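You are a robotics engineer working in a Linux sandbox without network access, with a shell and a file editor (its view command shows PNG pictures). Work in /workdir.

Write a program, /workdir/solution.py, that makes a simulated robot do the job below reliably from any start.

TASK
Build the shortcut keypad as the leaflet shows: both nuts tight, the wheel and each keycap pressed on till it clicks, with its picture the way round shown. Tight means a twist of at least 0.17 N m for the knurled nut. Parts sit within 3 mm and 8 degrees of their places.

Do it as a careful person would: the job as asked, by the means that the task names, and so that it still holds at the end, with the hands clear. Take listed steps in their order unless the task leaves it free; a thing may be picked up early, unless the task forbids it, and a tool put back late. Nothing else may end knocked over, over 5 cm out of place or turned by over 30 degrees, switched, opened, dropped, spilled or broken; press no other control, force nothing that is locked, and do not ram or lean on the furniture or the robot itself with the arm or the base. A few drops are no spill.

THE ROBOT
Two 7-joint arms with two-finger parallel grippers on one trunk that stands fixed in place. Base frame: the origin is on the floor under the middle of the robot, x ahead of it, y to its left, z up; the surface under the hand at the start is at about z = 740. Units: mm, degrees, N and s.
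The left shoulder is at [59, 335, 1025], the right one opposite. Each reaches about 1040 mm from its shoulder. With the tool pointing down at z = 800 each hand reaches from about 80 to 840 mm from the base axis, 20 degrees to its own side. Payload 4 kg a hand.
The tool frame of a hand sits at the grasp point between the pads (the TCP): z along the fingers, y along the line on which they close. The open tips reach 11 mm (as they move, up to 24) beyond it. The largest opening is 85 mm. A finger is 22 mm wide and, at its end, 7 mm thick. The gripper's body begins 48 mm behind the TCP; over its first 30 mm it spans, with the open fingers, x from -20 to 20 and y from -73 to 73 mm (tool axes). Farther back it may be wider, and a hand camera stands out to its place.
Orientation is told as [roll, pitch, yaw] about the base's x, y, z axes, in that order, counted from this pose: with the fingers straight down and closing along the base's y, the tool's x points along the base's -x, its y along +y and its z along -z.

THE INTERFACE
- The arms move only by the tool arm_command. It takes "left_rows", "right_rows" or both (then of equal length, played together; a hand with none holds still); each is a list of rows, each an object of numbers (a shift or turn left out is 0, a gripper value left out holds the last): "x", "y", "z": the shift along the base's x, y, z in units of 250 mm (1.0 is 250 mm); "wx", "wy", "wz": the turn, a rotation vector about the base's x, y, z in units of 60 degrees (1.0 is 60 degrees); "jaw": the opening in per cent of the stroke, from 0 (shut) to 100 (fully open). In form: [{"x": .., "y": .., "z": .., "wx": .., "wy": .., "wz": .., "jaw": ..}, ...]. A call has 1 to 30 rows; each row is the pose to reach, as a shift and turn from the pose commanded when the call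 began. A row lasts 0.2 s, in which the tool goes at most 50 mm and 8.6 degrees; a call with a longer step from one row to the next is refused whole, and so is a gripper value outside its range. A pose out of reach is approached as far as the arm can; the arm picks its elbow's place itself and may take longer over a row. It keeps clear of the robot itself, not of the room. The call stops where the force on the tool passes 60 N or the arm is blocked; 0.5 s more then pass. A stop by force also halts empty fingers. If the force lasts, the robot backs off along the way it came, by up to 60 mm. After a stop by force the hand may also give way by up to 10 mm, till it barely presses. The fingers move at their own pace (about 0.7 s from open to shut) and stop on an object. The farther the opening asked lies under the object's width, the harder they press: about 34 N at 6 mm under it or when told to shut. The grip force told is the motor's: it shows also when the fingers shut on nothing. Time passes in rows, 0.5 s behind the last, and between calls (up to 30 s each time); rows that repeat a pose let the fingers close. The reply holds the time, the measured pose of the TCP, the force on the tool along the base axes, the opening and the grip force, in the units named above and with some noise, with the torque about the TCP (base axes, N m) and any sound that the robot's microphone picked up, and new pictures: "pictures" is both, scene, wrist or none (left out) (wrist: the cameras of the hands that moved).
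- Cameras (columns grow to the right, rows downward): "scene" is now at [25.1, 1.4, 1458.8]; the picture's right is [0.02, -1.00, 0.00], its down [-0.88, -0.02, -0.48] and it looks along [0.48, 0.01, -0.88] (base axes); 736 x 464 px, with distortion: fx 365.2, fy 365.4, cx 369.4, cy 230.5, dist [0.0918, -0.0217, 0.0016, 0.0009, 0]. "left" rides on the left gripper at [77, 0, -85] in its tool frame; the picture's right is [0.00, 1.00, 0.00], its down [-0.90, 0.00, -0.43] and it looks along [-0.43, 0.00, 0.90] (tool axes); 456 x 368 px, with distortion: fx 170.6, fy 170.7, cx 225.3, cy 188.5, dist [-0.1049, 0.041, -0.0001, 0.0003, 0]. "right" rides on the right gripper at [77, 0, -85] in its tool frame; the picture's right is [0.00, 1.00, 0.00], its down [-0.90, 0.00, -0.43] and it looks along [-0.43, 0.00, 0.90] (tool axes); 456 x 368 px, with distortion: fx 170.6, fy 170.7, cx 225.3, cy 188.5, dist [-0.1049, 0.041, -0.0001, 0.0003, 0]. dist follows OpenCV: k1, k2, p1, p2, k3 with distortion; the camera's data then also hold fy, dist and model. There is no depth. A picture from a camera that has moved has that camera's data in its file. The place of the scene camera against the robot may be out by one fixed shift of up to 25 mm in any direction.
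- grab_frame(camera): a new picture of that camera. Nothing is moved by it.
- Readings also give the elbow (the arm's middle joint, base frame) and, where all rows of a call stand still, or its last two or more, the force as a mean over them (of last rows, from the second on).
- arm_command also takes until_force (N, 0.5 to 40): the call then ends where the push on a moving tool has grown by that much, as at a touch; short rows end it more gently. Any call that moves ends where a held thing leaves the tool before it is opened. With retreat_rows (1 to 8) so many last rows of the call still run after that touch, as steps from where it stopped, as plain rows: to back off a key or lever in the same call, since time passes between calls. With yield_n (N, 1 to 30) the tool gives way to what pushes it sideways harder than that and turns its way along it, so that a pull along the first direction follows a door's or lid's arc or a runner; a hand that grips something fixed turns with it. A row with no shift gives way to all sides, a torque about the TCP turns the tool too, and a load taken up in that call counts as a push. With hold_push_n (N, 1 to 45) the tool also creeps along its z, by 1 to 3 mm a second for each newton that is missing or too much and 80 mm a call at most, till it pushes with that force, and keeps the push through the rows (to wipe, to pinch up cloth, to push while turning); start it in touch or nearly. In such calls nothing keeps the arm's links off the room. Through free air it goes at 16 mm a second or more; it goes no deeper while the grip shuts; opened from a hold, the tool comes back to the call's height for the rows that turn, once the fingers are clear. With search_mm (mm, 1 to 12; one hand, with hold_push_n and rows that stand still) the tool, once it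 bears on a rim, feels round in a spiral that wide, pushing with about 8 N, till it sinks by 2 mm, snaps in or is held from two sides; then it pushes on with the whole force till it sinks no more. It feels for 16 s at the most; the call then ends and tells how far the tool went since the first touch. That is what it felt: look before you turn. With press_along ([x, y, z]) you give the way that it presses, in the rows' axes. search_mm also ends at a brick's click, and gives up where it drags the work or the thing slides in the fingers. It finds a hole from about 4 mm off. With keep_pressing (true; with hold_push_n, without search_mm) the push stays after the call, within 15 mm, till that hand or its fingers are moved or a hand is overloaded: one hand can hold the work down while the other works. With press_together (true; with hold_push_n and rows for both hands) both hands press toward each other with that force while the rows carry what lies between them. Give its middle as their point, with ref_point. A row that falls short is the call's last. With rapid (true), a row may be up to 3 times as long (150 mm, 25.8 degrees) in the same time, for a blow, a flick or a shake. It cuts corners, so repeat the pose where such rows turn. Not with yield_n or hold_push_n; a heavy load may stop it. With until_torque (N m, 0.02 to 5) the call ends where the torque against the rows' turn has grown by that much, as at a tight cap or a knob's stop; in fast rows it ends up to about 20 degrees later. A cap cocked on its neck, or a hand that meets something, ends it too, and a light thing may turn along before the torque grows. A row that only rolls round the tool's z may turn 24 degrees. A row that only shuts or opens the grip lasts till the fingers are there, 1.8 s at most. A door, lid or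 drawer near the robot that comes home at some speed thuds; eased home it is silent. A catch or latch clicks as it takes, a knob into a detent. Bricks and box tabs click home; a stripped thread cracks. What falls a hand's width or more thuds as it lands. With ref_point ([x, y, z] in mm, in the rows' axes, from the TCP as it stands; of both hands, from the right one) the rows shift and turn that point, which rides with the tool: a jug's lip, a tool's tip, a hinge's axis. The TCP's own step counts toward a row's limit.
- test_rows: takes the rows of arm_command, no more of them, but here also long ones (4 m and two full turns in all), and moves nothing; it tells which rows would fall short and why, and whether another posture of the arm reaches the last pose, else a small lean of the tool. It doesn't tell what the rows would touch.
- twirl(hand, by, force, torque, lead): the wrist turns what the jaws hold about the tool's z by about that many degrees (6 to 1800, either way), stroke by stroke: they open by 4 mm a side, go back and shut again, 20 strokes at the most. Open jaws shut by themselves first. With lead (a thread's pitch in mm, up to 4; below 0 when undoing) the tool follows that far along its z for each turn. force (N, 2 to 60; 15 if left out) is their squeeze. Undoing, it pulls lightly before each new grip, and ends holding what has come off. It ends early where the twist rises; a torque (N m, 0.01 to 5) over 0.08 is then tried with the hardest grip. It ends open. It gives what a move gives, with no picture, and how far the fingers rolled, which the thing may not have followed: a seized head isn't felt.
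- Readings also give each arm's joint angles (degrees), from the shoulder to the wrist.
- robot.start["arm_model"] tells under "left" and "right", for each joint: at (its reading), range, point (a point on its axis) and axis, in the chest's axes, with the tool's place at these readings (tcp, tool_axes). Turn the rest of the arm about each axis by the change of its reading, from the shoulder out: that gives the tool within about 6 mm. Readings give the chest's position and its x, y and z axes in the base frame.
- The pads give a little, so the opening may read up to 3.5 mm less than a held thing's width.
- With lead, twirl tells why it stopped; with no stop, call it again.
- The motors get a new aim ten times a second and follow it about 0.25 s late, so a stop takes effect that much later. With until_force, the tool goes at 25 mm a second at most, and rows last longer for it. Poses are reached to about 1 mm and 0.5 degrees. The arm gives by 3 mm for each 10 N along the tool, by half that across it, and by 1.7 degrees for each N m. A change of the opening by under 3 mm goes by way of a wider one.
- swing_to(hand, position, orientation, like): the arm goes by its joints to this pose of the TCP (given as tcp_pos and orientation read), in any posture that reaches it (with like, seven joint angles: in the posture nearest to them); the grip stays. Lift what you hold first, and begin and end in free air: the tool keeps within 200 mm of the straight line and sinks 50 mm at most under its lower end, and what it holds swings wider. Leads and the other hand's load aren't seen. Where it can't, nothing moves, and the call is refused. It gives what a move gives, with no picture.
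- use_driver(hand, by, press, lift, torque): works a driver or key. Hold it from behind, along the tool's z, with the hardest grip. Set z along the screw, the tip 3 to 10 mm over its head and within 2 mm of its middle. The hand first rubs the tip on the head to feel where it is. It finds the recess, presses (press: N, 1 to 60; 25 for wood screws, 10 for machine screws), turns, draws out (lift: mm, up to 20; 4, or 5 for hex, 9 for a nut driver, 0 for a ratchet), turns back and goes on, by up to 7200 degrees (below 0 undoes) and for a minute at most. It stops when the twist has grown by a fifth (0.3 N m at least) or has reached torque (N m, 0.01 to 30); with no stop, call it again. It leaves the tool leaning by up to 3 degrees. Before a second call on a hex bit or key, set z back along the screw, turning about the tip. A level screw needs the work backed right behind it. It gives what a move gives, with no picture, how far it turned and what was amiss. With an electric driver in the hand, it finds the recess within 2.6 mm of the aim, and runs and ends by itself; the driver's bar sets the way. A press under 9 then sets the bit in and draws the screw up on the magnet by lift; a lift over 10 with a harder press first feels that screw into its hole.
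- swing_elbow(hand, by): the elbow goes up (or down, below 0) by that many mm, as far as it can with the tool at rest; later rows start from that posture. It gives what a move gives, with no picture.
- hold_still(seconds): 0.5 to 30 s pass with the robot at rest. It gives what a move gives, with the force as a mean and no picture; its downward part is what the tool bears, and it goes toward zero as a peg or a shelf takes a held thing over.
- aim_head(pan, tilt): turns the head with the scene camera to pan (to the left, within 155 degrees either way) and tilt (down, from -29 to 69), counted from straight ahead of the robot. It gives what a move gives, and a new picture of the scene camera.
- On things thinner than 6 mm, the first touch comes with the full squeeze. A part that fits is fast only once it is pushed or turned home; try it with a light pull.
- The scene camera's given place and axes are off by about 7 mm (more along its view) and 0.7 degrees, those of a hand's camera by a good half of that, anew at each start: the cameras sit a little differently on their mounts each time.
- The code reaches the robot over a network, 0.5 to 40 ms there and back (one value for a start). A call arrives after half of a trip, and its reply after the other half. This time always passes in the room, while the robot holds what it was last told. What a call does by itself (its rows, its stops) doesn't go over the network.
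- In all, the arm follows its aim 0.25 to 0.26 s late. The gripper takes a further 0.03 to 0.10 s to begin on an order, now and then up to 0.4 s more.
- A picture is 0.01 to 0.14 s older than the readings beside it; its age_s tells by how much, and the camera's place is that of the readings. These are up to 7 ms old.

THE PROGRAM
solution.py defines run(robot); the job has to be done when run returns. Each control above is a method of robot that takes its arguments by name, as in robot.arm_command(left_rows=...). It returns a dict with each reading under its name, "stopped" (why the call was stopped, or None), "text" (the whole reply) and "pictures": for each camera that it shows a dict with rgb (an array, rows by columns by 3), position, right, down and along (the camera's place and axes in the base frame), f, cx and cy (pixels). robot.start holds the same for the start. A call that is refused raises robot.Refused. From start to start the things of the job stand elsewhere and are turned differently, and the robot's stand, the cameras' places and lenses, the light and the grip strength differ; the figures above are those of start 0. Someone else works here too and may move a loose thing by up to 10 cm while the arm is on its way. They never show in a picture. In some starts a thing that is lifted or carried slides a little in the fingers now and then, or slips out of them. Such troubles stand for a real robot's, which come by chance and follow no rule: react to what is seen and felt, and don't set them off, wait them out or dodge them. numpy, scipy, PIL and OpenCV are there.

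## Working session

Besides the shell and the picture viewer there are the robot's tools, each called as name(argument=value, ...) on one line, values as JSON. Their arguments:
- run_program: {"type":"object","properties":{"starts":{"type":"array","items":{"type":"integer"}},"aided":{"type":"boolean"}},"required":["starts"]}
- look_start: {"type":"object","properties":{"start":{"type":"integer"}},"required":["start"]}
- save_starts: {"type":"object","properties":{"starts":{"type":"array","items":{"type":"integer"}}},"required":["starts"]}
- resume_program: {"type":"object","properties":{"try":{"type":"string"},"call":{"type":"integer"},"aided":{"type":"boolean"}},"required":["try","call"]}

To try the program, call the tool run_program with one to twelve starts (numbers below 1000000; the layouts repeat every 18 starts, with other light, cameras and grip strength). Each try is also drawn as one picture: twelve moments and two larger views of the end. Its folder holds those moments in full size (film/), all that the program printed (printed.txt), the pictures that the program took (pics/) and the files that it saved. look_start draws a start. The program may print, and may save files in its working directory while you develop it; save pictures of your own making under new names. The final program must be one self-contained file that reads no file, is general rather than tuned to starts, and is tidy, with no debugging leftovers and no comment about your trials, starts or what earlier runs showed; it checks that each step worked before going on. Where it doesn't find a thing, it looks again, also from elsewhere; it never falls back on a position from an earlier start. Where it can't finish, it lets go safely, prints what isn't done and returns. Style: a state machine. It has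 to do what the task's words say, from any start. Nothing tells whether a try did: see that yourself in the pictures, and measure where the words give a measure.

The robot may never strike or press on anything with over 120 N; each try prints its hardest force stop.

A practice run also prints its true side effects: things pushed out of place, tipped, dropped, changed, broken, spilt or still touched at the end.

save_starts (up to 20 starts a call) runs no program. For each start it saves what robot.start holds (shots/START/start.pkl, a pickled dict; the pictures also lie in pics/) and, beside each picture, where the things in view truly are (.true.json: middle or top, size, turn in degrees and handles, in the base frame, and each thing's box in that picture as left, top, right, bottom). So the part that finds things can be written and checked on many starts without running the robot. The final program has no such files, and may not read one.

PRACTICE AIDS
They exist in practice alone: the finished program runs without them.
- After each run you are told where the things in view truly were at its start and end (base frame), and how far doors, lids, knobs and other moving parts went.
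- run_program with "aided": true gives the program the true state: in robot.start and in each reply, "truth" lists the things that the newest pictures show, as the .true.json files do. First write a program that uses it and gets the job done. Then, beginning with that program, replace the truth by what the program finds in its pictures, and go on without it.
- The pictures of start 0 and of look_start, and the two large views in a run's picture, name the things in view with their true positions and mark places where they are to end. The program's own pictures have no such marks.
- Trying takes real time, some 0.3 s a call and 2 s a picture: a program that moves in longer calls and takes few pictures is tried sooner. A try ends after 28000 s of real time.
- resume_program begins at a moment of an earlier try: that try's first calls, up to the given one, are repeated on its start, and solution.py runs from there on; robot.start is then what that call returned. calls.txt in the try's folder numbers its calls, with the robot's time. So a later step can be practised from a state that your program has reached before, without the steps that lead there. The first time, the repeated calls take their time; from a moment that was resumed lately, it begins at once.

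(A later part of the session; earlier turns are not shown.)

```bash
cd /workdir/dev; cat src/50_hand.py src/55_plan.py
```

```text
# ---------------------------------------------------------------- the arms

MOUNT = frame(-77, 0, 85, yaw=90, roll=154.55)
TRAVEL = 92.0       # TCP height at which fingers and load clear the finished keypad
REACH = 712.0       # from the shoulder, seen from above, with the fingers pointing down
GIVE = 0.5          # mm by which the arm yields to each N along the tool


def overhang(opening):
    """How far the fingertips reach beyond the TCP."""
    return float(np.interp(opening, [0, 22, 35, 48, 58, 72, 85],
                           [24.0, 23.9, 23.0, 21.3, 19.3, 15.6, 10.8]))


def hand_blocks(opening):
    """What the gripper hides from its own camera."""
    blocks = [block(0, 0, 50, 150, 45, 80)]
    for side in (-1, 1):
        blocks += [block(0, side * (opening / 2 + 8), 24, 15, -overhang(opening) - 1, 20),
                   block(0, side * (opening / 2 + 24), 40, 50, 32 - overhang(opening), 50)]
    return blocks


def hand_balls(opening):
    """Balls that enclose the fingers, the gripper, its camera and the wrist."""
    tip = -overhang(opening)
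    balls = [(0, 0, z, 46) for z in range(95, 340, 30)]
    balls += [(-77, y, 98, 26) for y in (-35, 0, 35)]
    for side in (-1, 1):
        balls += [(0, side * 48, z, 26) for z in (52, 72)]
        for x in (-7, 0, 7):
            balls += [(x, side * (opening / 2 + r), tip + z, r)
                      for z, r in ((4, 4), (11, 4), (19, 5), (28, 6), (38, 8), (50, 14))]
    return np.array(balls, float)


class Hand:
    """One arm. It scatters about its aim, the more the faster it goes, so the aim is tracked."""

    def __init__(self, robot, side):
        self.robot, self.side = robot, side
        self.sign = 1 if side == "left" else -1
        self.shoulder = frame(59, 335 * self.sign)
        self.rest = frame(400, 420 * self.sign, 280, 80 * self.sign)
        self.mount, self.calibrated = MOUNT, False
        self.read(robot.start)
        self.aim, self.doubt = self.pose[:3, 3].copy(), 1.0

    def read(self, reply):
        x, y, z = reply[self.side + "_tcp_pos"]
        roll, pitch, yaw = reply[self.side + "_orientation"]
        self.pose = frame(x, y, z - TABLE, yaw, pitch, roll)
        rough = self.neutral((x, y)) - self.sign * reply[self.side + "_joint angles"][6]
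        self.yaw = rough + wrap(yaw - rough)
        self.opening = reply[self.side + "_grip_width"]
        self.push = reply[self.side + "_force"][2]
        self.twist = reply[self.side + "_ft_torque"][2]
        self.holding = reply[self.side + "_grasp_force"] > 5 and self.opening > 5
        self.stopped = reply["stopped"] or ""
        self.clicked = any(line.startswith("heard") and ("snap" in line or "click" in line)
                           for line in reply["text"].splitlines())

    def neutral(self, place):
        """The yaw at which the last joint is in the middle of its range at this place."""
        x, y = place[0] - self.shoulder[0, 3], place[1] - self.shoulder[1, 3]
        return np.degrees(np.arctan2(y, x)) + 165 * self.sign

    def wound(self, pose):
        """How far the last joint is from the middle of its range in this pose."""
        return wrap(heading(pose) - self.neutral(pose[:2, 3]))

    def play(self, steps, jaw=None, **options):
        """Runs rows given as (shift in mm, rotation vector in degrees); jaw is in mm."""
        steps = np.array(steps, float)
        rows = [dict(zip(("x", "y", "z", "wx", "wy", "wz"), step))
                for step in (steps / [250, 250, 250, 60, 60, 60]).tolist()]
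        if jaw is not None:
            rows[0]["jaw"] = float(np.clip(jaw / 0.85, 0, 100))
        self.read(self.robot.arm_command(**{self.side + "_rows": rows}, **options))

        self.aim = self.aim + steps[-1, :3]
        miss = self.pose[:3, 3] - self.aim - [0, 0, GIVE * self.push * (abs(self.push) > 2)]
        stride = norm(np.diff(steps[:, :3], axis=0, prepend=0), axis=1)[-1]
        scatter = 0.45 + min(stride, 8 if "until_force" in options else 50) / 18
        if "until_force" in options and self.stopped or "hold_push_n" in options:
            self.aim[2], miss[2] = self.aim[2] + miss[2], 0
        if "the measured one" in self.stopped or norm(miss) > 3 + 4 * scatter:
            self.aim, self.doubt = self.aim + miss, scatter ** 2
        elif stride > 0.3 and "hold_push_n" not in options:
            gain = self.doubt / (self.doubt + scatter ** 2)
            self.aim, self.doubt = self.aim + gain * miss, (1 - gain) * self.doubt + 0.005
        if "left the tool" in self.stopped:
            raise Setback("the part slipped out of the fingers")

    def stay(self, rows=1, jaw=None, **options):
        self.play(np.zeros((rows, 6)), jaw, **options)

    def move(self, goal, pace=25.0, **options):
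        """A short straight move, at most pace mm in a row."""
        step = np.r_[goal[:3, 3] - self.aim, turn_between(self.pose, goal)]
        count = min(int(max(norm(step[:3]) / pace, norm(step[3:]) / 8.4)) + 1, 30)
        self.play(np.linspace(0, 1, count + 1)[1:, None] * step, **options)

    def to_height(self, z, pace=25.0, **options):
        goal = self.pose.copy()
        goal[:3, 3] = *self.aim[:2], z
        self.move(goal, pace, **options)

    def roll(self, angle, stride, **options):
        count = int(np.ceil(abs(angle) / stride))
        self.play(np.linspace(0, 1, count + 1)[1:, None] * [0, 0, 0, 0, 0, angle], **options)

    def stir(self, radius, force):
        """Pushes lightly and rubs round in a spiral, out and back, so that a part finds its way in."""
        phase = np.linspace(0, 1, 31)[1:]
        spiral = radius * np.sin(np.pi * phase) * np.exp(8j * np.pi * phase)
        self.play(np.c_[spiral.real, spiral.imag, np.zeros((30, 4))], hold_push_n=force)

    def course(self, corners, pivot):
        """Stations (x, y, z, yaw) from here by way of corners; the wrist rolls at number pivot."""
        places = [self.aim] + [pose[:3, 3] for pose in corners]
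        marks = [np.r_[place, self.yaw - self.neutral(self.aim)] for place in places[:pivot + 1]]
        marks += [np.r_[place, self.wound(corners[-1])] for place in places[pivot:]]
        stations = [np.r_[self.aim, self.yaw]]
        for a, b in zip(marks, marks[1:]):
            length = norm(b[:3] - a[:3])
            for count in range(int(length / 48) + 1, 100):
                leg = np.linspace(a, b, count + 1)
                leg[:, 3] += self.neutral(leg.T)
                if np.abs(np.diff(leg[:, 3])).max() < (8.4 if length else 23):
                    break
            stations += list(leg[1:])
        return np.array(stations)

    def follow(self, stations, jaw=None):
        for first in range(0, len(stations) - 1, 30):
            steps = stations[first + 1:first + 31] - stations[first]
            self.play(np.insert(steps, [3, 3], 0, axis=1), jaw)
            if self.stopped:
                raise Setback(f"the {self.side} hand was stopped on its way")
        if norm(self.pose[:3, 3] - stations[-1, :3]) > 14 or abs(self.yaw - stations[-1, 3]) > 4:
            raise Setback(f"the {self.side} hand fell short of its goal")

    def look(self):
        """A picture from the hand, once the arm has come to rest."""
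        self.stay()
        picture = self.robot.grab_frame(camera=self.side)["pictures"][self.side]
        return View(picture, self.pose @ self.mount, [(self.pose, hand_blocks(self.opening))])



# ---------------------------------------------------------------- planning

SLACK = 9.0         # how much wider than a part the fingers open
DETOUR = 6.0        # the strain at which it is better to set a part aside and take it anew


def hold(kind, turn):
    """The pose of a hand that holds a part, in the part's frame."""
    x, width, tips = kind.grip
    return frame(x, 0, tips + overhang(width), turn)


def loaded(kind):
    """Balls that enclose a hand and the part between its fingers."""
    load = [(x, y, -12, 24) for x in range(-78, 79, 26) for y in (-12, 12) if kind.long]
    return np.vstack([hand_balls(kind.grip[1] + SLACK), *load])


def cheapest(options):
    """Of tuples that begin with a cost, the one that costs least; None if none is possible."""
    best = min(options, key=lambda option: option[0], default=(np.inf,))
    return best if best[0] < np.inf else None


class Planner:
    """Chooses hands, grips, places and routes on a surveyed table."""

    def __init__(self, hands, scene=None):
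        self.hands, self.scene, self.tall = hands, scene, []
        if scene is not None:
            across = scene.points[scene.table][:, 1]
            beside = [block(500, y, 1200, 400, -100, 200) for y in (across.max() + 235, across.min() - 235)]
            self.tall = scene.leaflet + [(np.eye(4), beside)]

    def strain(self, hand, pose, balls):
        """How awkward a pose is for a hand: 0 if it is easy, infinite if it cannot be taken."""
        reach = apart(pose, hand.shoulder)
        if not 180 < reach < REACH or hand.sign * pose[1, 3] < -230:
            return np.inf
        clear, wound = gap(pose, balls, self.tall), hand.sign * hand.wound(pose)
        if clear < 8:
            return np.inf
        return max(wound - 60, -150 - wound, 0) / 60 + max(reach - 670, 0) / 50 + max(45 - clear, 0) / 6

    def route(self, hand, goal, balls):
        """The shortest course to a goal that keeps well clear of all that is tall."""
        def clearance(stations):
            return min(gap(frame(*station), balls, self.tall) for station in stations)

        here = frame(*hand.aim, hand.yaw)
        top = max(here[2, 3], goal[2, 3])
        hub = frame(400, np.clip((here[1, 3] + goal[1, 3]) / 2, -180, 180), top)
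        ways = [([goal], 0), ([goal], 1), ([hub, goal], 1), ([level(here, top), level(goal, top), goal], 1),
                ([level(here, 330), level(goal, 330), goal], 1)]
        wanted = min(35, gap(here, balls, self.tall) - 2, gap(goal, balls, self.tall) - 2)
        courses = []
        for way in ways:
            courses.append(hand.course(*way))
            if clearance(courses[-1]) > wanted:
                return courses[-1]
        stations = max(courses, key=clearance)
        if clearance(stations) < 8:
            raise Setback("there is no clear way past the leaflet")
        return stations

    def viewpoint(self, spot):
        """(cost, hand, pose) from which a spot on the table is seen well."""
        balls = hand_balls(70)
        poses = [frame(*spot[:2, 3], TRAVEL, yaw) @ frame(40) for yaw in range(0, 360, 20)]
        return cheapest((self.strain(hand, pose, balls) + apart(pose, hand.pose) / 500
                         + abs(hand.wound(pose) - hand.wound(hand.pose)) / 300, hand, pose)
                        for hand, pose in product(self.hands, poses))

    def tour(self, hand, part):
        """Poses that show a long part to a hand from all sides."""
        balls, poses = hand_balls(85), []
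        for wound, side, height in ((-150, 50, 95), (-65, -50, 150), (20, 50, 150), (100, -50, 95)):
            middle = frame(*part[:2, 3], 0, hand.neutral(part[:2, 3]) + wound * hand.sign)
            options = [middle @ frame(x, y, z) for z, x, y in
                       product((height, height + 50), (40, 10, 80), (side, -side, 0))]
            poses += [pose for pose in options if self.strain(hand, pose, balls) < np.inf
                      and gap(pose, balls, self.tall) > 45][:1]
        return poses

    def goal(self, hand, kind, turn, place):
        """(cost, yaw): the best way round to put a held part on its place."""
        if kind in CAPS and turn % 180:
            return None
        step = 30 if kind is NUT else 360 if kind in CAPS or kind is PLATE else 180
        first, balls = 0 if kind.period else -turn, loaded(kind)
        return cheapest((self.strain(hand, place @ frame(yaw=yaw) @ hold(kind, turn), balls), yaw)
                        for yaw in range(first, first + 360, step))

    def neighbours(self, kind, pose):
        """The solids around a part, shifted by what the survey is out at the part itself."""
        spots = [spot for spot, _ in self.scene.spots if apart(spot, pose) < 120]
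        own = self.scene.parts.get(kind, min(spots, key=lambda spot: apart(spot, pose), default=pose))
        shift = frame(*(pose - own)[:2, 3]) if apart(own, pose) < 24 else np.eye(4)
        solids = [(there, other.bulk()) for other, there in self.scene.parts.items() if other is not kind]
        solids += [(spot, [block(0, 0, 14, 14, 0, 16)]) for spot in spots if apart(spot, pose) > 24]
        return [(shift @ there, blocks) for there, blocks in solids]

    def grip(self, kind, pose, place):
        """(cost, hand, turn): the best way to take a part that is to go to a place, if it has one."""
        around = self.neighbours(kind, pose)
        balls, options = hand_balls(kind.grip[1] + SLACK), []
        for hand, turn in product(self.hands, range(0, 360, 90 if kind in CAPS else 180 if kind.period else 30)):
            grasp = pose @ hold(kind, turn)
            goal = None if place is None else self.goal(hand, kind, turn, place)
            options.append((self.strain(hand, grasp, balls) + max(8 - gap(grasp, balls, around), 0) * 0.8
                            + (min(goal[0], DETOUR) if goal else DETOUR) + apart(grasp, hand.pose) / 400
                            + abs(hand.wound(grasp) - hand.wound(hand.pose)) / 400, hand, turn))
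        return cheapest(options)

    def stroke(self, hand, pose):
        """The widest clear sweep of the wrist about a pose at its neutral yaw: (from, to)."""
        angles = np.arange(-155, 101, 15) * hand.sign
        balls = loaded(NUT)
        clear = np.array([gap(pose @ frame(yaw=angle), balls, self.tall) for angle in angles])
        runs = label(clear >= min(30, np.median(clear)))[0]
        widest = angles[runs == 1 + np.bincount(runs)[1:].argmax()]
        return widest.max(), widest.min()

    def awkwardness(self, kind, pose):
        """The strain for both hands of working on a part that lies at a pose."""
        places = [KEYS[0], KEYS[4], (50, 17), (50, -17)] if kind.grip is CASE.grip else [(0, 0)]
        balls = hand_balls(30)
        return max(min(self.strain(hand, pose @ frame(*place) @ hold(kind, turn), balls) for turn in (0, 180))
                   for hand, place in product(self.hands, places))

    def free_places(self, kind):
        """Poses on the bare table where both hands can work on a part, the handiest first."""
        scene = self.scene
        room = distance_transform_edt(scene.bare, 2)
        outline = box_rim(0, 0, *kind.size[:2], 0)[::3, :3]
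        middles = scene.points[::8, ::8][room[::8, ::8] > kind.size[1] / 2 + 12]
        spots = np.array([spot[:3, 3] for spot, _ in scene.spots] + [(0, 0, 0)])
        options = []
        for middle, yaw in product(middles[np.abs(middles[:, 1]) < 200], range(0, 180, 30)):
            pose = frame(*middle, yaw)
            rim = moved(pose, outline)
            free = min(scene.value(room, rim).min(), norm(rim[:, None] - spots, axis=2).min() - 14)
            if free > 12:
                options.append((norm(middle[:2] - [430, 0]) / 12 - min(free, 30), pose))
        options.sort(key=lambda option: option[0])
        return (pose for _, pose in options if self.awkwardness(kind, pose) < 0.5)
```

```bash
cd /workdir/dev; cat src/60_build.py
```

```text
# ---------------------------------------------------------------- the state machine

PATIENCE = 220      # states that one step may take; a setback counts for twenty
TIGHT = 0.2         # N m that a nut has to bear; it is then nipped up a little more


class Build:
    """Each state is a method that returns the next state."""

    def __init__(self, robot):
        self.robot = robot
        self.hands = [Hand(robot, "left"), Hand(robot, "right")]
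        self.hand = self.hands[0]
        self.planner = Planner(self.hands)
        self.head_shift = np.eye(4)     # corrects the place told for the head camera
        self.landmark = None            # a part that a hand has just measured, for that correction
        self.done = 0                   # how many steps are finished
        self.patience = PATIENCE
        self.model = keypad_after([])   # the keypad as it looks now
        self.keypad = None              # and its pose
        self.kind = None                # the part being handled
        self.leads = []                 # places to look for it
        self.pose = None                # where it lies
        self.turn = 0                   # the hand's yaw against it
        self.held = None                # its pose in the hand
        self.yaw = 0                    # its yaw on the keypad
        self.rolled = 0.0               # how far a nut has been run down

    def run(self):
        state = self.survey
        while state and self.patience > 0:
            self.patience -= 1
            try:
                state = state()
            except (Setback, self.robot.Refused) as trouble:
                print(f"setback: {trouble}")
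                self.patience -= 20
                state = self.recover
        self.finish()

    # ---- helpers

    def place(self):
        """The pose that the part of the present step is to have; None if the keypad is handled."""
        if self.kind is self.model:
            return None
        return self.keypad @ frame(*STEPS[self.done][1], self.kind.seat)

    def travel(self, goal, jaw=None, hand=None):
        hand = hand or self.hand
        if hand.aim[2] < TRAVEL - 8:
            hand.to_height(TRAVEL)
        balls = loaded(self.kind) if hand.holding else hand_balls(max(hand.opening, jaw or 0))
        hand.follow(self.planner.route(hand, goal, balls), jaw)

    def park(self, but=None):
        for hand in self.hands:
            if hand is not but and norm(hand.aim - hand.rest[:3, 3]) > 20:
                self.travel(hand.rest, hand=hand)

    def look_for_part(self, around, radii):
        view = self.hand.look()
        view.screens += self.planner.scene.leaflet
        if self.kind is not self.model:
            view.screens.append((self.keypad, self.model.blocks))
        for radius in radii:
            pose = find(view, self.kind, around, radius)
            if pose is not None:
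                return pose
        return None

    def sight_keypad(self, view):
        pose = find(view, self.model, self.keypad, 110, 24)
        if pose is None:
            raise Setback("the keypad is not where it was")
        shift, self.keypad = apart(pose, self.keypad), pose
        return shift

    def lower(self, pose, height, pace=25, force=3):
        """Lowers the held part over a pose until it bears; gives the height that it has reached."""
        hand = self.hand
        goal = level(pose, height) @ inv(self.held)
        if norm(goal[:2, 3] - hand.aim[:2]) > 1.5 or norm(turn_between(hand.pose, goal)) > 1.5:
            hand.move(level(goal, hand.aim[2]))
        hand.move(goal, pace, until_force=force)
        return self.height()

    def height(self):
        return (self.hand.pose @ self.held)[2, 3]

    def let_go(self):
        hand = self.hand
        if hand.push > 2:
            hand.to_height(hand.pose[2, 3], pace=3)
        if hand.holding:
            hand.stay(jaw=hand.opening + SLACK)

    def set_down(self, pose):
        self.travel(level(pose @ inv(self.held), TRAVEL))
        self.lower(pose, 4)
        self.lower(pose, -3, pace=1.5)
        self.let_go()

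    # ---- states: finding

    def survey(self):
        """Looks over the table with the hands out of the way."""
        self.park()
        pan = (0, 12, -12)[(PATIENCE - self.patience) // 20 % 3]
        picture = self.robot.aim_head(pan=pan, tilt=55)["pictures"]["scene"]
        loose = dict.fromkeys(kind for kind, _ in STEPS[self.done:] if kind.blocks)
        scene = Survey(View(picture, self.head_shift @ camera_pose(picture)),
                       {self.model: self.keypad, **loose})
        if self.landmark and self.landmark[0] in scene.parts:
            (kind, pose), self.landmark = self.landmark, None
            self.head_shift = frame(*(pose - scene.parts[kind])[:2, 3]) @ self.head_shift
            return self.survey
        if self.planner.scene:
            scene.spots += [spot for spot in self.planner.scene.spots
                            if scene.value(scene.margin, spot[0][:3, 3]) < 9]
        self.planner = Planner(self.hands, scene)
        if self.model not in scene.parts:
            raise Setback("the case is not seen")
        if self.keypad is None or apart(self.keypad, scene.parts[self.model]) > 15:
            self.keypad = scene.parts[self.model]
        return self.choose

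    def choose(self):
        """Takes up the next step, or first moves a keypad that the hands can hardly reach."""
        scene = self.planner.scene
        self.kind = STEPS[self.done][0]
        if (self.planner.awkwardness(self.model, self.keypad) > DETOUR
                and next(self.planner.free_places(self.model), None) is not None):
            self.kind = self.model
        spots = sorted(scene.spots, key=lambda spot: norm(spot[1] - self.kind.tint)) if self.kind.tint else []
        sweep = [frame(*point) for point in scene.points[30::70, ::70][scene.table[30::70, ::70]]]
        sweep.sort(key=lambda spot: apart(spot, self.keypad))
        self.leads = [spot for spot, _ in spots[:3]] + sweep
        self.pose = scene.parts.get(self.kind)
        return self.search if self.pose is None else self.aim

    def calibrate(self):
        """Learns how the hand's camera sits by looking at one long part from all sides."""
        hand, parts = self.hand, self.planner.scene.parts
        for kind in (kind for kind in (PLATE, self.model, BOARD) if kind in parts):
            tour, sightings = self.planner.tour(hand, parts[kind]), []
            for pose in tour if len(tour) > 2 else []:
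                self.travel(pose, 85)
                view = hand.look()
                seen = find(view, kind, parts[kind], 50, 20, (*FLAT, "z"), (-7, 0, 7))
                sightings += [] if seen is None else [(view, seen)]
            if len(sightings) > 2:
                correction, pose, support = mount_correction(sightings, kind)
                if support > 0.45:
                    hand.mount, hand.calibrated = hand.mount @ correction, True
                    self.landmark = kind, pose
                    return self.survey
        raise Setback(f"the pictures of the {hand.side} hand do not agree")

    def search(self):
        """Looks for the part from close by, at one likely place after another."""
        if not self.leads:
            raise Setback(f"the {self.kind.name} is not found")
        lead = self.leads.pop(0)
        viewpoint = self.planner.viewpoint(lead)
        if viewpoint is None:
            return self.search
        _, self.hand, pose = viewpoint
        self.park(but=self.hand)
        if not self.hand.calibrated:
            return self.calibrate
        self.travel(pose, 70)
        self.pose = self.look_for_part(lead, (40, 110))
        return self.search if self.pose is None else self.aim

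    def aim(self):
        """Hovers over the part until two looks agree on where it lies."""
        kind = self.kind
        grip = self.planner.grip(kind, self.pose, self.place())
        if grip is None:
            raise Setback(f"the {kind.name} is out of reach")
        _, self.hand, self.turn = grip
        self.park(but=self.hand)
        if not self.hand.calibrated:
            return self.calibrate
        self.travel(level(self.pose @ hold(kind, self.turn), TRAVEL), kind.grip[1] + SLACK)
        before, self.pose = self.pose, self.look_for_part(self.pose, (110,) if kind.long else (20, 110))
        if self.pose is None:
            return self.search
        agreed = apart(before, self.pose) < 3 and norm(turn_between(before, self.pose)) < 8
        return self.grasp if agreed else self.aim

    # ---- states: handling

    def grasp(self):
        hand, kind = self.hand, self.kind
        grasp = self.pose @ hold(kind, self.turn)
        hand.move(level(grasp, TRAVEL - 12))
        hand.move(grasp, until_force=4)
        if hand.stopped:
            raise Setback(f"the fingers met something on their way to the {kind.name}")
        hand.stay(jaw=0)
        if not -4.5 < hand.opening - kind.grip[1] < 2:
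            hand.stay(jaw=kind.grip[1] + SLACK)
            raise Setback(f"the fingers did not close on the {kind.name}")
        # The fingers centre and square the part, but leave it where it is along them.
        x, _, z = moved(inv(hand.pose), self.pose[:3, 3])
        self.held = frame(x, 0, z, -self.turn)
        hand.to_height(TRAVEL)
        return self.set_aside if kind is self.model else self.carry

    def set_aside(self):
        """Puts the part where both hands can work on it."""
        balls = loaded(self.kind)
        for place in self.planner.free_places(self.kind):
            for pose in (place, place @ frame(yaw=180)):
                if self.planner.strain(self.hand, pose @ inv(self.held), balls) < 0.5:
                    self.set_down(pose)
                    if self.kind is self.model:
                        self.keypad = pose
                    return self.survey
        raise Setback(f"there is no room to set the {self.kind.name} aside")

    def carry(self):
        """Brings the part to the keypad and measures both."""
        hand, kind, planner = self.hand, self.kind, self.planner
        goal = planner.goal(hand, kind, self.turn, self.place())
        if goal is None:
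            return self.set_aside
        self.yaw = goal[1]
        over = level(self.place() @ frame(yaw=self.yaw + self.turn), TRAVEL)
        middle = frame(*self.keypad[:2, 3], TRAVEL, heading(over))
        sightings = []
        for side in (85, -85) if kind.long else (0,):
            poses = [middle @ frame(45, side), middle @ frame(0, side), over @ frame(0, side)]
            for pose in [pose for pose in poses if planner.strain(hand, pose, loaded(kind)) < DETOUR][:1]:
                self.travel(pose)
                view = hand.look()
                view.screens.append((hand.pose @ self.held, kind.blocks or kind.bulk(1)))
                if self.sight_keypad(view) > 25:
                    return self.carry
                sightings.append(self.keypad)
        if not sightings:
            return self.set_aside
        self.keypad = level(np.mean(sightings, 0), 0)
        return self.insert

    def insert(self):
        """Feels the part into its frame, over its studs or onto its stem."""
        hand, kind = self.hand, self.kind
        place = self.place() @ frame(yaw=self.yaw)
        self.lower(place, kind.entry + 4)
        if self.lower(place, kind.entry - 3, pace=1, force=2) > kind.entry - 1.3 and kind is not WHEEL:
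            hand.stir(1.8, 1.5)
            if self.height() > kind.entry - 1.3:
                self.patience -= 10
                hand.to_height(hand.aim[2] + 6, pace=3)
                return self.carry
        return self.start_nut if kind is NUT else self.lay_down if kind.blocks else self.press

    def lay_down(self):
        """Lets the battery, the board or the plate down onto its seat."""
        hand, kind = self.hand, self.kind
        hand.to_height(kind.seat - 2 - self.held[2, 3], pace=3, until_force=3)
        if self.height() > kind.seat + 1.3:
            self.patience -= 10
            hand.to_height(kind.entry + 6 - self.held[2, 3], pace=4)
            return self.carry
        self.let_go()
        self.keypad = self.keypad @ frame(yaw=self.yaw)
        return self.check

    def press(self):
        """Presses a keycap or the wheel on until it clicks."""
        for force in (14, 18, 22):
            self.hand.stay(8, hold_push_n=force)
            if self.hand.clicked:
                self.let_go()
                return self.check
        raise Setback(f"the {self.kind.name} does not click")

    def start_nut(self):
        """Pushes the nut down to where the thread begins."""
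        self.hand.stay(8, hold_push_n=4)
        self.pose, self.rolled = self.hand.pose @ self.held, 0.0
        return self.run_down

    def regrip_nut(self):
        """Winds the wrist back and grips the nut anew; gives how far the wrist can then roll."""
        hand = self.hand
        self.let_go()
        axis = frame(*self.pose[:3, 3], hand.neutral(self.pose[:2, 3]))
        first, last = self.planner.stroke(hand, axis @ hold(NUT, 0))
        hand.roll(first - (hand.yaw - hand.neutral(hand.aim)), 23)
        hand.move(axis @ hold(NUT, first), pace=2)
        hand.stay(jaw=0)
        if not hand.holding:
            raise Setback("the nut is not between the fingers")
        return first - last

    def run_down(self):
        """One stroke on the nut. The hand pushes down, which keeps the case from turning along."""
        hand = self.hand
        stroke = self.regrip_nut()
        before = hand.pose[2, 3], hand.yaw
        hand.stay(2, hold_push_n=5)
        hand.roll(-stroke, 9, hold_push_n=5, until_torque=0.13)
        self.pose[2, 3] = max(self.pose[2, 3] + hand.pose[2, 3] - before[0], NUT.seat)
        self.rolled += before[1] - hand.yaw
        if self.rolled > 3600:
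            raise Setback("the nut turns without getting tight")
        return self.tighten if hand.stopped else self.run_down

    def tighten(self):
        hand = self.hand
        self.regrip_nut()
        hand.stay(3, hold_push_n=5)
        hand.roll(-24, 3, hold_push_n=5, until_torque=TIGHT + max(hand.twist, 0))
        if "torque" not in hand.stopped:
            self.patience -= 10
            return self.run_down
        hand.stay(3, hold_push_n=5)
        hand.roll(-9, 3, hold_push_n=5, until_torque=1.3 * TIGHT)
        self.let_go()
        return self.check

    # ---- states: checking and ending

    def check(self):
        """Sees whether the part sits on its place."""
        hand, kind = self.hand, self.kind
        hand.to_height(TRAVEL)
        middle = frame(*self.keypad[:2, 3], TRAVEL, heading(hand.pose)) @ frame(45)
        if self.planner.strain(hand, middle, hand_balls(70)) < 3:
            self.travel(middle, 70)
        view = hand.look()
        model = keypad_after(STEPS[:self.done + 1])
        pose = find(view, model, self.keypad, 30, 12)
        if pose is None:
            raise Setback(f"the {kind.name} is not seen on its place")
        self.keypad, self.model = pose, model
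        self.done, self.patience = self.done + 1, PATIENCE
        return self.survey if self.done < len(STEPS) else None

    def recover(self):
        """Frees the hand; what it still carries goes back to where it lay."""
        hand = self.hand
        hand.stay()
        if hand.holding:
            self.set_down(self.pose)
        return self.survey

    def finish(self):
        try:
            self.recover()
            self.park()
        except (Setback, self.robot.Refused) as trouble:
            print(f"the hands could not be cleared: {trouble}")
        missing = [kind.name for kind, _ in STEPS[self.done:]]
        print("not done: " + ", ".join(missing) if missing else "the keypad is built")


def run(robot):
    Build(robot).run()
```

```bash
cd /workdir/dev; cat hooks.py mk.py ed.py lg.sh data.py
```

```text
# ======== development hooks
import pickle as _pk, time as _tm, traceback as _tb
_SHORT={'keypad case':'case','flat battery':'battery','switch board':'board','key plate':'plate','knurled nut':'nut','keypad wheel':'wheel','keypad leaflet':'leaflet'}
class Spy:
    def __init__(s,r,log): s.r=r; s.start=r.start; s.Refused=r.Refused; s.log=log; s.n=0; s.last=r.start; s.t=0
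    def __getattr__(s,n):
        def f(**k):
            s.n+=1
            r=s.last=getattr(s.r,n)(**k); s.t=r.get('time_s',s.t)
            if n=='arm_command':
                d='left' if 'left_rows' in k else 'right'; rows=k[d+'_rows']; p=r[d+'_tcp_pos']
                heard=[l for l in r['text'].splitlines() if l.startswith('heard')]
                print('    #%d t%.0f %s n%d %s-> %.1f %.1f %.1f y%.1f w%.1f F%s M%s %s %s'%(s.n,s.t,d[0],len(rows),''.join('%s=%s '%(a,b) for a,b in k.items() if 'rows' not in a)+('jaw=%.0f '%(rows[0]['jaw']*.85) if 'jaw' in rows[0] else ''),p[0],p[1],p[2]-740,r[d+'_orientation'][2],r[d+'_grip_width'],r[d+'_force'],r[d+'_ft_torque'],(r['stopped'] or '')[-90:-45],heard or ''),s.near(p) if r[d+'_grasp_force']>5 else '',file=s.log)
            if n=='aim_head':
                pic=r['pictures']['scene']; _pk.dump(dict(pic=pic,truth=r.get('truth'),done=s.b.done,keypad=s.b.keypad,shift=s.b.head_shift),open('s%03d.pkl'%s.n,'wb'))
            return r
        return f
    def near(s,p):
        T=s.last.get('truth') or []
        if not T: return ''
        t=min(T,key=lambda t:norm(np.array(t['centre'])-p+[0,0,15]))
        return '| %s %s y%.0f tilt%s g%.0f'%(_SHORT.get(t['name'],t['name'].split()[0]),(np.array(t['centre'])-p).round(1),t['yaw'],t['tilt'],max(s.last['left_grasp_force'],s.last['right_grasp_force']))
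def run(robot):
    np.set_printoptions(precision=1,suppress=True,linewidth=200)
    log=open('log.txt','w',1); spy=Spy(robot,log)
    if RESUME: spy.start=robot.hold_still(seconds=.5)
    b=spy.b=Build(spy); cur=['']
    look=Hand.look
    def look2(h):
        v=look(h)
        _pk.dump(dict(pic=v.picture,pose=h.pose,opening=h.opening,mount=h.mount,side=h.side,truth=spy.last.get('truth'),done=b.done,kind=b.kind and b.kind.name,held=b.held,keypad=b.keypad,part=b.pose,state=cur[0]),open('v%03d_%s.pkl'%(spy.n,cur[0]),'wb'))
        return v
    Hand.look=look2
    play=Hand.play; ml=open('miss.txt','w',1)
    def play2(h,steps,*a,**k):
        want=h.aim+np.array(steps)[-1,:3]; play(h,steps,*a,**k)
        st=norm(np.diff(np.array(steps)[:,:3],axis=0,prepend=0),axis=1)[-1]
        print(spy.n,h.sign,'%.2f'%st,int('until_force' in k),int(bool(h.stopped) or 'hold_push_n' in k),*(h.pose[:3,3]-want).round(2),*h.pose[:3,3],round(h.yaw,1),file=ml)
    Hand.play=play2
    def P(p): return 'None' if p is None else '(%.1f %.1f %.1f y%.1f)'%(*p[:3,3],heading(p))
    def wrapstate(name):
        f=getattr(b,name)
        def g():
            cur[0]=name; t=_tm.process_time()
            if name=='survey':
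                _pk.dump(dict(done=b.done,keypad=b.keypad,shift=b.head_shift,mounts=[(h.mount,h.calibrated) for h in b.hands]),open('b%03d.pkl'%spy.n,'wb'))
                if b.done>=STOP: return None
            try: return f()
            except Setback as e: print('SETBACK',e,file=log); raise
            finally: print('%s done=%d #%d t%.0f %s %s turn=%s part%s keypad%s cpu%.1f'%(name.upper(),b.done,spy.n,spy.t,b.kind and b.kind.name,b.hand.side,b.turn,P(b.pose),P(b.keypad),_tm.process_time()-t),file=log)
        setattr(b,name,g)
    for n in 'survey choose calibrate search aim grasp set_aside carry insert lay_down press start_nut run_down tighten check recover inspect'.split():
        if hasattr(b,n): wrapstate(n)
    if RESUME:
        b.done=RESUME['done']; b.keypad=RESUME['keypad']; b.head_shift=RESUME['shift']; b.model=keypad_after(STEPS[:b.done])
        for h,(m,c) in zip(b.hands,RESUME['mounts']): h.mount,h.calibrated=m,c
    try: b.run()
    except Exception: _tb.print_exc(file=log); print(_tb.format_exc()[-800:])
"""mk.py [final] [stop=N] [resume=path/b###.pkl]"""
import sys,glob,pickle
s=''.join(open(f).read() for f in sorted(glob.glob('/workdir/dev/src/*.py')))
o=dict(a.split('=') for a in sys.argv[1:] if '=' in a)
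if 'final' not in sys.argv:
    s+=open('/workdir/dev/hooks.py').read()+'\nSTOP=%s\nRESUME=%s\n'%(o.get('stop',99),'_pk.loads(%r)'%open(o['resume'],'rb').read() if 'resume' in o else None)
    if 'extra' in o: s+=open(o['extra']).read()
compile(s,'s','exec'); open('/workdir/solution.py','w').write(s)
def sub(f,a,b):
    f='/workdir/dev/'+f; s=open(f).read(); assert s.count(a)==1,(f,a,s.count(a)); open(f,'w').write(s.replace(a,b))
def between(f,a,b,new):
    f='/workdir/dev/'+f; s=open(f).read(); i=s.index(a); j=s.index(b,i+1) if b else len(s); open(f,'w').write(s[:i]+new+s[j:])
#!/bin/bash
# lg.sh run from to : call lines in a range
awk -v a=$2 -v b=$3 '{n=0; for(i=1;i<=4;i++) if(substr($i,1,1)=="#") n=substr($i,2)+0; if(n==0) n=m; m=n; if(n>=a && n<=b) print}' /workdir/runs/$1/log.txt | sed 's/^ *//; s/, /,/g; s/until_//; s/hold_push_n/hp/; s/keypad(.*//' | cut -c1-${4:-170}
import sys,glob,pickle,warnings
sys.path.insert(0,'/workdir/dev')
from mont import mont
exec(''.join(open(f).read() for f in sorted(glob.glob('/workdir/dev/src/*.py'))))
np.set_printoptions(precision=2,suppress=True,linewidth=200)
from shots import short
def things(tr): return [(short(t['name']),frame(*t['centre'][:2],t['foot_top_z'][0]-740,t['yaw'])) for t in tr]
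def camera_told(pic):
    u,_,v=np.linalg.svd(np.c_[pic['right'],pic['down'],pic['along']]); m=frame(*(np.array(pic['position'])-[0,0,740])); m[:3,:3]=u@v; return m
def loadv(f,mount=None):
    q=pickle.load(open(f,'rb'))
    if 'pose' in q:
        v=View(q['pic'],q['pose']@(q.get('mount',MOUNT) if mount is None else mount[q['side']]),[(q['pose'],hand_blocks(q['opening']))])
    else: v=View(q['pic'],camera_told(q['pic']))
    v.q=q; v.things=things(q.get('truth') or []); v.f=f
    return v
def nearest(v,k):
    c=[p for n,p in v.things if n==k]
    return min(c,key=lambda p:apart(p,v.q['pose']@frame(-30))) if c else None
def bgr(a): return np.ascontiguousarray(a.clip(0,255).astype(np.uint8)[:,:,::-1])
def up(a): return a[::-1,::-1]
RUNS=sorted(glob.glob('/workdir/runs/01[12]_start*'),key=lambda s:int(s.split('start')[1]))
KINDS={k.name.split()[0]:k for k in [CASE,BATTERY,BOARD,PLATE,NUT,WHEEL]+CAPS}
def draw(v,kind,pose,sc=3,pad=14):
    im=cv2.resize(bgr(v.rgb),None,fx=sc,fy=sc,interpolation=cv2.INTER_CUBIC)
    P=Edges(v,kind,pose,1.5).points if kind.rims else box_rim(0,0,15,15,12.6)[:,:3]
    uv=v.pixels(moved(pose,P))
    for p in uv: cv2.circle(im,tuple(int(round(a)) for a in (p+.5)*sc-.5),1,(0,0,255),-1)
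    lo=np.maximum((uv.min(0)-pad)*sc,0).astype(int); hi=((uv.max(0)+pad)*sc).astype(int)
    return im[lo[1]:hi[1],lo[0]:hi[0]]
```

```bash
cd /workdir; ls runs | tail -8; ls runs/024_start0 | head -100 | tr '\n' ' '; grep -n "yellow" runs/024_start0/log.txt | grep -v '#.* n[0-9]' | cut -c1-160; nproc; free -g
```

```text
018_start0
019_start0
020_start0
021_start0
022_start0
023_start0
024_start0
024_start1
b000.pkl b015.pkl b017.pkl b037.pkl b064.pkl b088.pkl b196.pkl b214.pkl b216.pkl b314.pkl b342.pkl b367.pkl b392.pkl b418.pkl b443.pkl b468.pkl b493.pkl b504.pkl b530.pkl calls.txt film film.png log.txt miss.txt pics printed.txt s003.pkl s017.pkl s018.pkl s039.pkl s066.pkl s090.pkl s198.pkl s216.pkl s217.pkl s316.pkl s344.pkl s369.pkl s394.pkl s420.pkl s445.pkl s470.pkl s495.pkl s507.pkl s532.pkl solution.py v006_calibrate.pkl v009_calibrate.pkl v012_calibrate.pkl v015_calibrate.pkl v021_aim.pkl v028_carry.pkl v037_check.pkl v042_aim.pkl v045_aim.pkl v052_carry.pkl v055_carry.pkl v064_check.pkl v069_aim.pkl v076_carry.pkl v079_carry.pkl v088_check.pkl v093_search.pkl v096_aim.pkl v103_carry.pkl v196_check.pkl v201_search.pkl v205_calibrate.pkl v208_calibrate.pkl v211_calibrate.pkl v214_calibrate.pkl v220_search.pkl v224_search.pkl v227_aim.pkl v234_carry.pkl v314_check.pkl v319_search.pkl v322_search.pkl v325_aim.pkl v332_carry.pkl v342_check.pkl v347_search.pkl v350_aim.pkl v357_carry.pkl v367_check.pkl v372_search.pkl v375_aim.pkl v382_carry.pkl v392_check.pkl v397_search.pkl v400_aim.pkl v407_carry.pkl v418_check.pkl v423_search.pkl v426_aim.pkl v433_carry.pkl v443_check.pkl v448_search.pkl v451_aim.pkl v458_carry.pkl 477:CHOOSE done=9 #420 t734 yellow keycap right turn=0 partNone keypad(500.4 -85.4 0.0 y175.2) cpu0.0
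480:SEARCH done=9 #423 t737 yellow keycap right turn=0 part(350.6 -209.1 0.0 y-80.0) keypad(500.4 -85.4 0.0 y175.2) cpu0.3
483:AIM done=9 #426 t739 yellow keycap right turn=0 part(350.6 -208.9 0.0 y-80.0) keypad(500.4 -85.4 0.0 y175.2) cpu0.4
488:GRASP done=9 #430 t745 yellow keycap right turn=0 part(350.6 -208.9 0.0 y-80.0) keypad(500.4 -85.4 0.0 y175.2) cpu0.0
491:CARRY done=9 #433 t748 yellow keycap right turn=0 part(350.6 -208.9 0.0 y-80.0) keypad(500.7 -85.4 0.0 y175.2) cpu0.3
495:INSERT done=9 #436 t754 yellow keycap right turn=0 part(350.6 -208.9 0.0 y-80.0) keypad(500.7 -85.4 0.0 y175.2) cpu0.0
499:PRESS done=9 #439 t759 yellow keycap right turn=0 part(350.6 -208.9 0.0 y-80.0) keypad(500.7 -85.4 0.0 y175.2) cpu0.0
503:CHECK done=10 #443 t762 yellow keycap right turn=0 part(350.6 -208.9 0.0 y-80.0) keypad(500.0 -86.6 0.0 y174.8) cpu0.2
505:SURVEY done=10 #445 t768 yellow keycap right turn=0 part(350.6 -208.9 0.0 y-80.0) keypad(500.0 -86.6 0.0 y174.8) cpu0.7
2
               total        used        free      shared  buff/cache   available
Mem:               3           0           3           0           0           3
Swap:              0           0           0
```

View /workdir/start0/pics/000_scene.png

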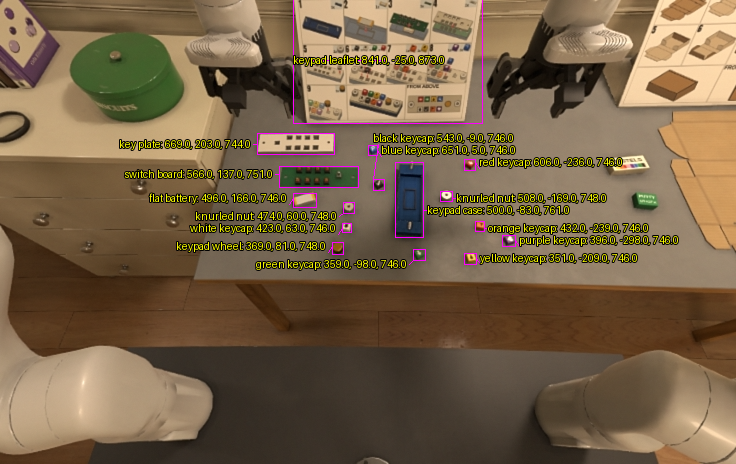

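```bash
cd /workdir; dev/lg.sh 024_start0 400 443 230; grep -n "yellow" -B1 -A1 runs/024_start0/calls.txt | head; sed -n 436,441p runs/024_start0/calls.txt | cut -c1-600
```

```text
AIM done=8 #400 t700 black keycap right turn=0 part(542.4 -9.0 0.0 y-55.5) 
#401 t701 r n1 -> 542.4 -10.4 81.7 y-55.3 w27.6 F[0.3,0.3,0.5] M[0.02,0.0,0.01]   
#402 t704 r n3 force=4 -> 543.5 -11.3 27.8 y-55.8 w27.6 F[-0.2,0.2,-0.2] M[0.0,-0.04,0.02]   
#403 t704 r n1 jaw=0 -> 543.2 -10.9 27.9 y-55.7 w18.1 F[0.6,-0.4,0.2] M[0.0,0.01,0.02]   | black [ -1.2   1.9 -21.9] y-56 tilt1 g34
#404 t706 r n3 -> 542.1 -11.7 93.2 y-55.8 w18.1 F[-0.3,-0.7,0.7] M[-0.01,0.0,-0.01]   | black [ -2.1   1.7 -22.2] y-56 tilt1 g34
GRASP done=8 #404 t706 black keycap right turn=0 part(542.4 -9.0 0.0 y-55.5) 
#405 t708 r n9 -> 457.0 -83.0 92.6 y176.5 w18.1 F[-0.4,0.0,-0.5] M[0.01,0.01,-0.03]   | black [  2.    0.  -21.6] y176 tilt0 g34
#406 t709 r n1 -> 457.4 -82.8 92.2 y176.5 w18.1 F[0.4,-0.1,-0.5] M[-0.01,-0.01,-0.03]   | black [  2.6  -0.2 -21.2] y176 tilt0 g34
CARRY done=8 #407 t709 black keycap right turn=0 part(542.4 -9.0 0.0 y-55.5) 
#408 t711 r n3 -> 527.4 -71.8 92.1 y175.7 w18.1 F[0.7,-0.4,0.2] M[0.02,0.01,0.02]   | black [  2.6  -0.2 -22.1] y175 tilt1 g33
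#409 t712 r n1 force=3 -> 526.6 -70.8 67.7 y175.7 w18.1 F[0.1,-0.6,0.8] M[0.0,0.02,0.01]   | black [  2.4  -0.2 -21.7] y175 tilt0 g34
#410 t714 r n7 force=2 -> 526.6 -70.1 63.3 y176.2 w18.1 F[0.0,0.7,-0.2] M[0.04,0.02,0.0]  as was asked; the commanded pose now lies on  | black [  2.4   0.1 -21.3] y176 tilt0 g33
#411 t721 r n30 hp=1.5 -> 526.4 -70.4 61.3 y176.2 w18.1 F[1.1,3.8,2.2] M[0.06,-0.01,0.01]   | black [  2.6   0.4 -21.3] y176 tilt1 g34
INSERT done=8 #411 t721 black keycap right turn=0 part(542.4 -9.0 0.0 y-55.5) 
#412 t723 r n8 hp=14 -> 526.5 -69.8 60.3 y176.2 w18.1 F[-2.8,1.3,13.5] M[-0.06,0.04,-0.01]  ['heard: snap'] | black [  2.5  -0.2 -21.3] y176 tilt1 g34
#413 t724 r n3 -> 526.5 -69.8 60.4 y176.2 w18.1 F[0.9,3.6,0.3] M[0.03,-0.04,-0.03]   | black [  2.5  -0.2 -21.4] y176 tilt1 g34
#414 t725 r n1 jaw=27 -> 526.2 -70.4 60.5 y176.2 w26.9 F[-0.6,2.7,-0.5] M[0.01,0.01,-0.02]   
PRESS done=8 #414 t725 black keycap right turn=0 part(542.4 -9.0 0.0 y-55.5) 
#415 t726 r n2 -> 526.8 -72.0 92.3 y176.2 w26.9 F[1.4,0.4,0.2] M[-0.02,-0.06,0.01]   
#416 t727 r n3 jaw=70 -> 456.2 -84.8 92.5 y176.0 w70.5 F[0.8,0.0,-0.1] M[0.0,0.02,0.0]   
#417 t728 r n1 -> 456.7 -84.9 92.3 y176.0 w70.5 F[0.2,-0.1,0.4] M[0.0,0.03,0.01]   
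CHECK done=9 #418 t728 black keycap right turn=0 part(542.4 -9.0 0.0 y-55.5) 
#419 t732 r n16 -> 399.9 -420.8 280.4 y-79.7 w70.5 F[-0.1,-0.9,-0.3] M[0.02,0.0,0.0]   
SURVEY done=9 #420 t734 black keycap right turn=0 part(542.4 -9.0 0.0 y-55.5) 
CHOOSE done=9 #420 t734 yellow keycap right turn=0 partNone 
#421 t736 r n7 jaw=70 -> 370.5 -240.7 91.0 y-60.3 w70.5 F[0.6,-0.4,0.2] M[0.04,-0.02,0.02]   
#422 t737 r n1 -> 370.7 -241.1 91.2 y-60.3 w70.5 F[0.3,-1.1,-0.5] M[0.01,0.02,0.02]   
SEARCH done=9 #423 t737 yellow keycap right turn=0 part(350.6 -209.1 0.0 y-80.0) 
#424 t738 r n3 jaw=27 -> 350.8 -210.1 91.9 y-80.0 w27.0 F[-0.5,0.7,-0.1] M[-0.05,0.01,0.01]   
#425 t739 r n1 -> 351.0 -210.3 91.5 y-80.0 w27.0 F[0.8,-0.4,-0.8] M[-0.01,0.0,0.03]   
AIM done=9 #426 t739 yellow keycap right turn=0 part(350.6 -208.9 0.0 y-80.0) 
#427 t740 r n1 -> 351.0 -209.7 80.3 y-80.0 w27.0 F[-0.3,-0.3,0.3] M[-0.01,0.0,0.03]   
#428 t743 r n3 force=4 -> 349.4 -210.3 25.8 y-80.0 w27.0 F[0.2,-0.1,0.0] M[-0.03,0.02,0.0]   
#429 t744 r n1 jaw=0 -> 349.3 -210.1 26.0 y-79.9 w17.8 F[-0.1,1.0,0.1] M[0.02,0.04,0.0]   | yellow [ -0.3   1.1 -20. ] y-80 tilt0 g34
#430 t745 r n3 -> 350.0 -210.3 91.3 y-79.9 w17.8 F[0.6,0.7,0.0] M[0.01,-0.02,0.01]   | yellow [  0.    1.3 -20.3] y-80 tilt0 g34
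GRASP done=9 #430 t745 yellow keycap right turn=0 part(350.6 -208.9 0.0 y-80.0) 
#431 t748 r n9 -> 457.0 -81.0 90.1 y175.2 w17.8 F[-0.7,-0.1,0.0] M[-0.01,0.01,0.02]   | yellow [  1.    0.  -20.1] y175 tilt0 g33
#432 t748 r n1 -> 457.2 -81.0 90.3 y175.2 w17.8 F[0.1,-0.4,-0.4] M[0.01,0.01,-0.02]   | yellow [  0.8   0.  -20.3] y175 tilt0 g34
CARRY done=9 #433 t748 yellow keycap right turn=0 part(350.6 -208.9 0.0 y-80.0) 
#434 t750 r n3 -> 503.0 -103.8 89.9 y175.2 w17.8 F[1.2,0.1,-0.1] M[0.01,0.02,0.0]   | yellow [  1.   -0.2 -19.9] y175 tilt0 g34
#435 t751 r n2 force=3 -> 502.8 -104.5 64.9 y175.2 w17.8 F[-0.7,0.2,0.6] M[0.05,0.03,-0.01]   | yellow [  1.2  -0.5 -19.9] y175 tilt1 g34
#436 t754 r n7 force=2 -> 501.9 -102.6 59.9 y175.2 w17.8 F[1.1,1.2,1.0] M[-0.01,-0.01,-0.01]  as was asked; the commanded pose now lies on  | yellow [  1.1  -0.4 -19.9] y175 tilt1 g34
INSERT done=9 #436 t754 yellow keycap right turn=0 part(350.6 -208.9 0.0 y-80.0) 
#437 t756 r n8 hp=14 -> 502.2 -102.2 58.6 y175.3 w17.8 F[-3.9,0.1,15.2] M[0.02,0.14,-0.01]  ['heard: snap'] | yellow [  0.8   0.2 -19.6] y175 tilt1 g34
#438 t758 r n3 -> 501.7 -103.4 59.8 y175.3 w17.8 F[-0.6,0.8,3.3] M[0.03,0.03,0.04]  ['heard: pop'] | yellow [  1.3  -0.6 -19.8] y175 tilt1 g34
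#439 t759 r n1 jaw=27 -> 501.9 -103.8 59.8 y175.3 w27.1 F[0.5,-0.1,0.1] M[-0.03,0.01,-0.01]   
PRESS done=9 #439 t759 yellow keycap right turn=0 part(350.6 -208.9 0.0 y-80.0) 
#440 t760 r n2 -> 502.4 -103.5 93.8 y175.2 w27.1 F[-0.8,-0.4,0.5] M[-0.01,0.01,0.02]   
#441 t762 r n3 jaw=70 -> 455.6 -83.8 92.3 y175.2 w70.7 F[0.1,-0.5,0.4] M[0.02,0.03,0.01]   
#442 t762 r n1 -> 455.6 -83.5 92.2 y175.2 w71.0 F[0.1,-0.1,-0.5] M[0.01,0.0,0.01]   
CHECK done=10 #443 t762 yellow keycap right turn=0 part(350.6 -208.9 0.0 y-80.0) 
436 753.5 s arm_command
437 755.6 s arm_command
438 757.5 s arm_command
439 759.4 s arm_command
440 760.3 s arm_command
441 761.5 s arm_command
```

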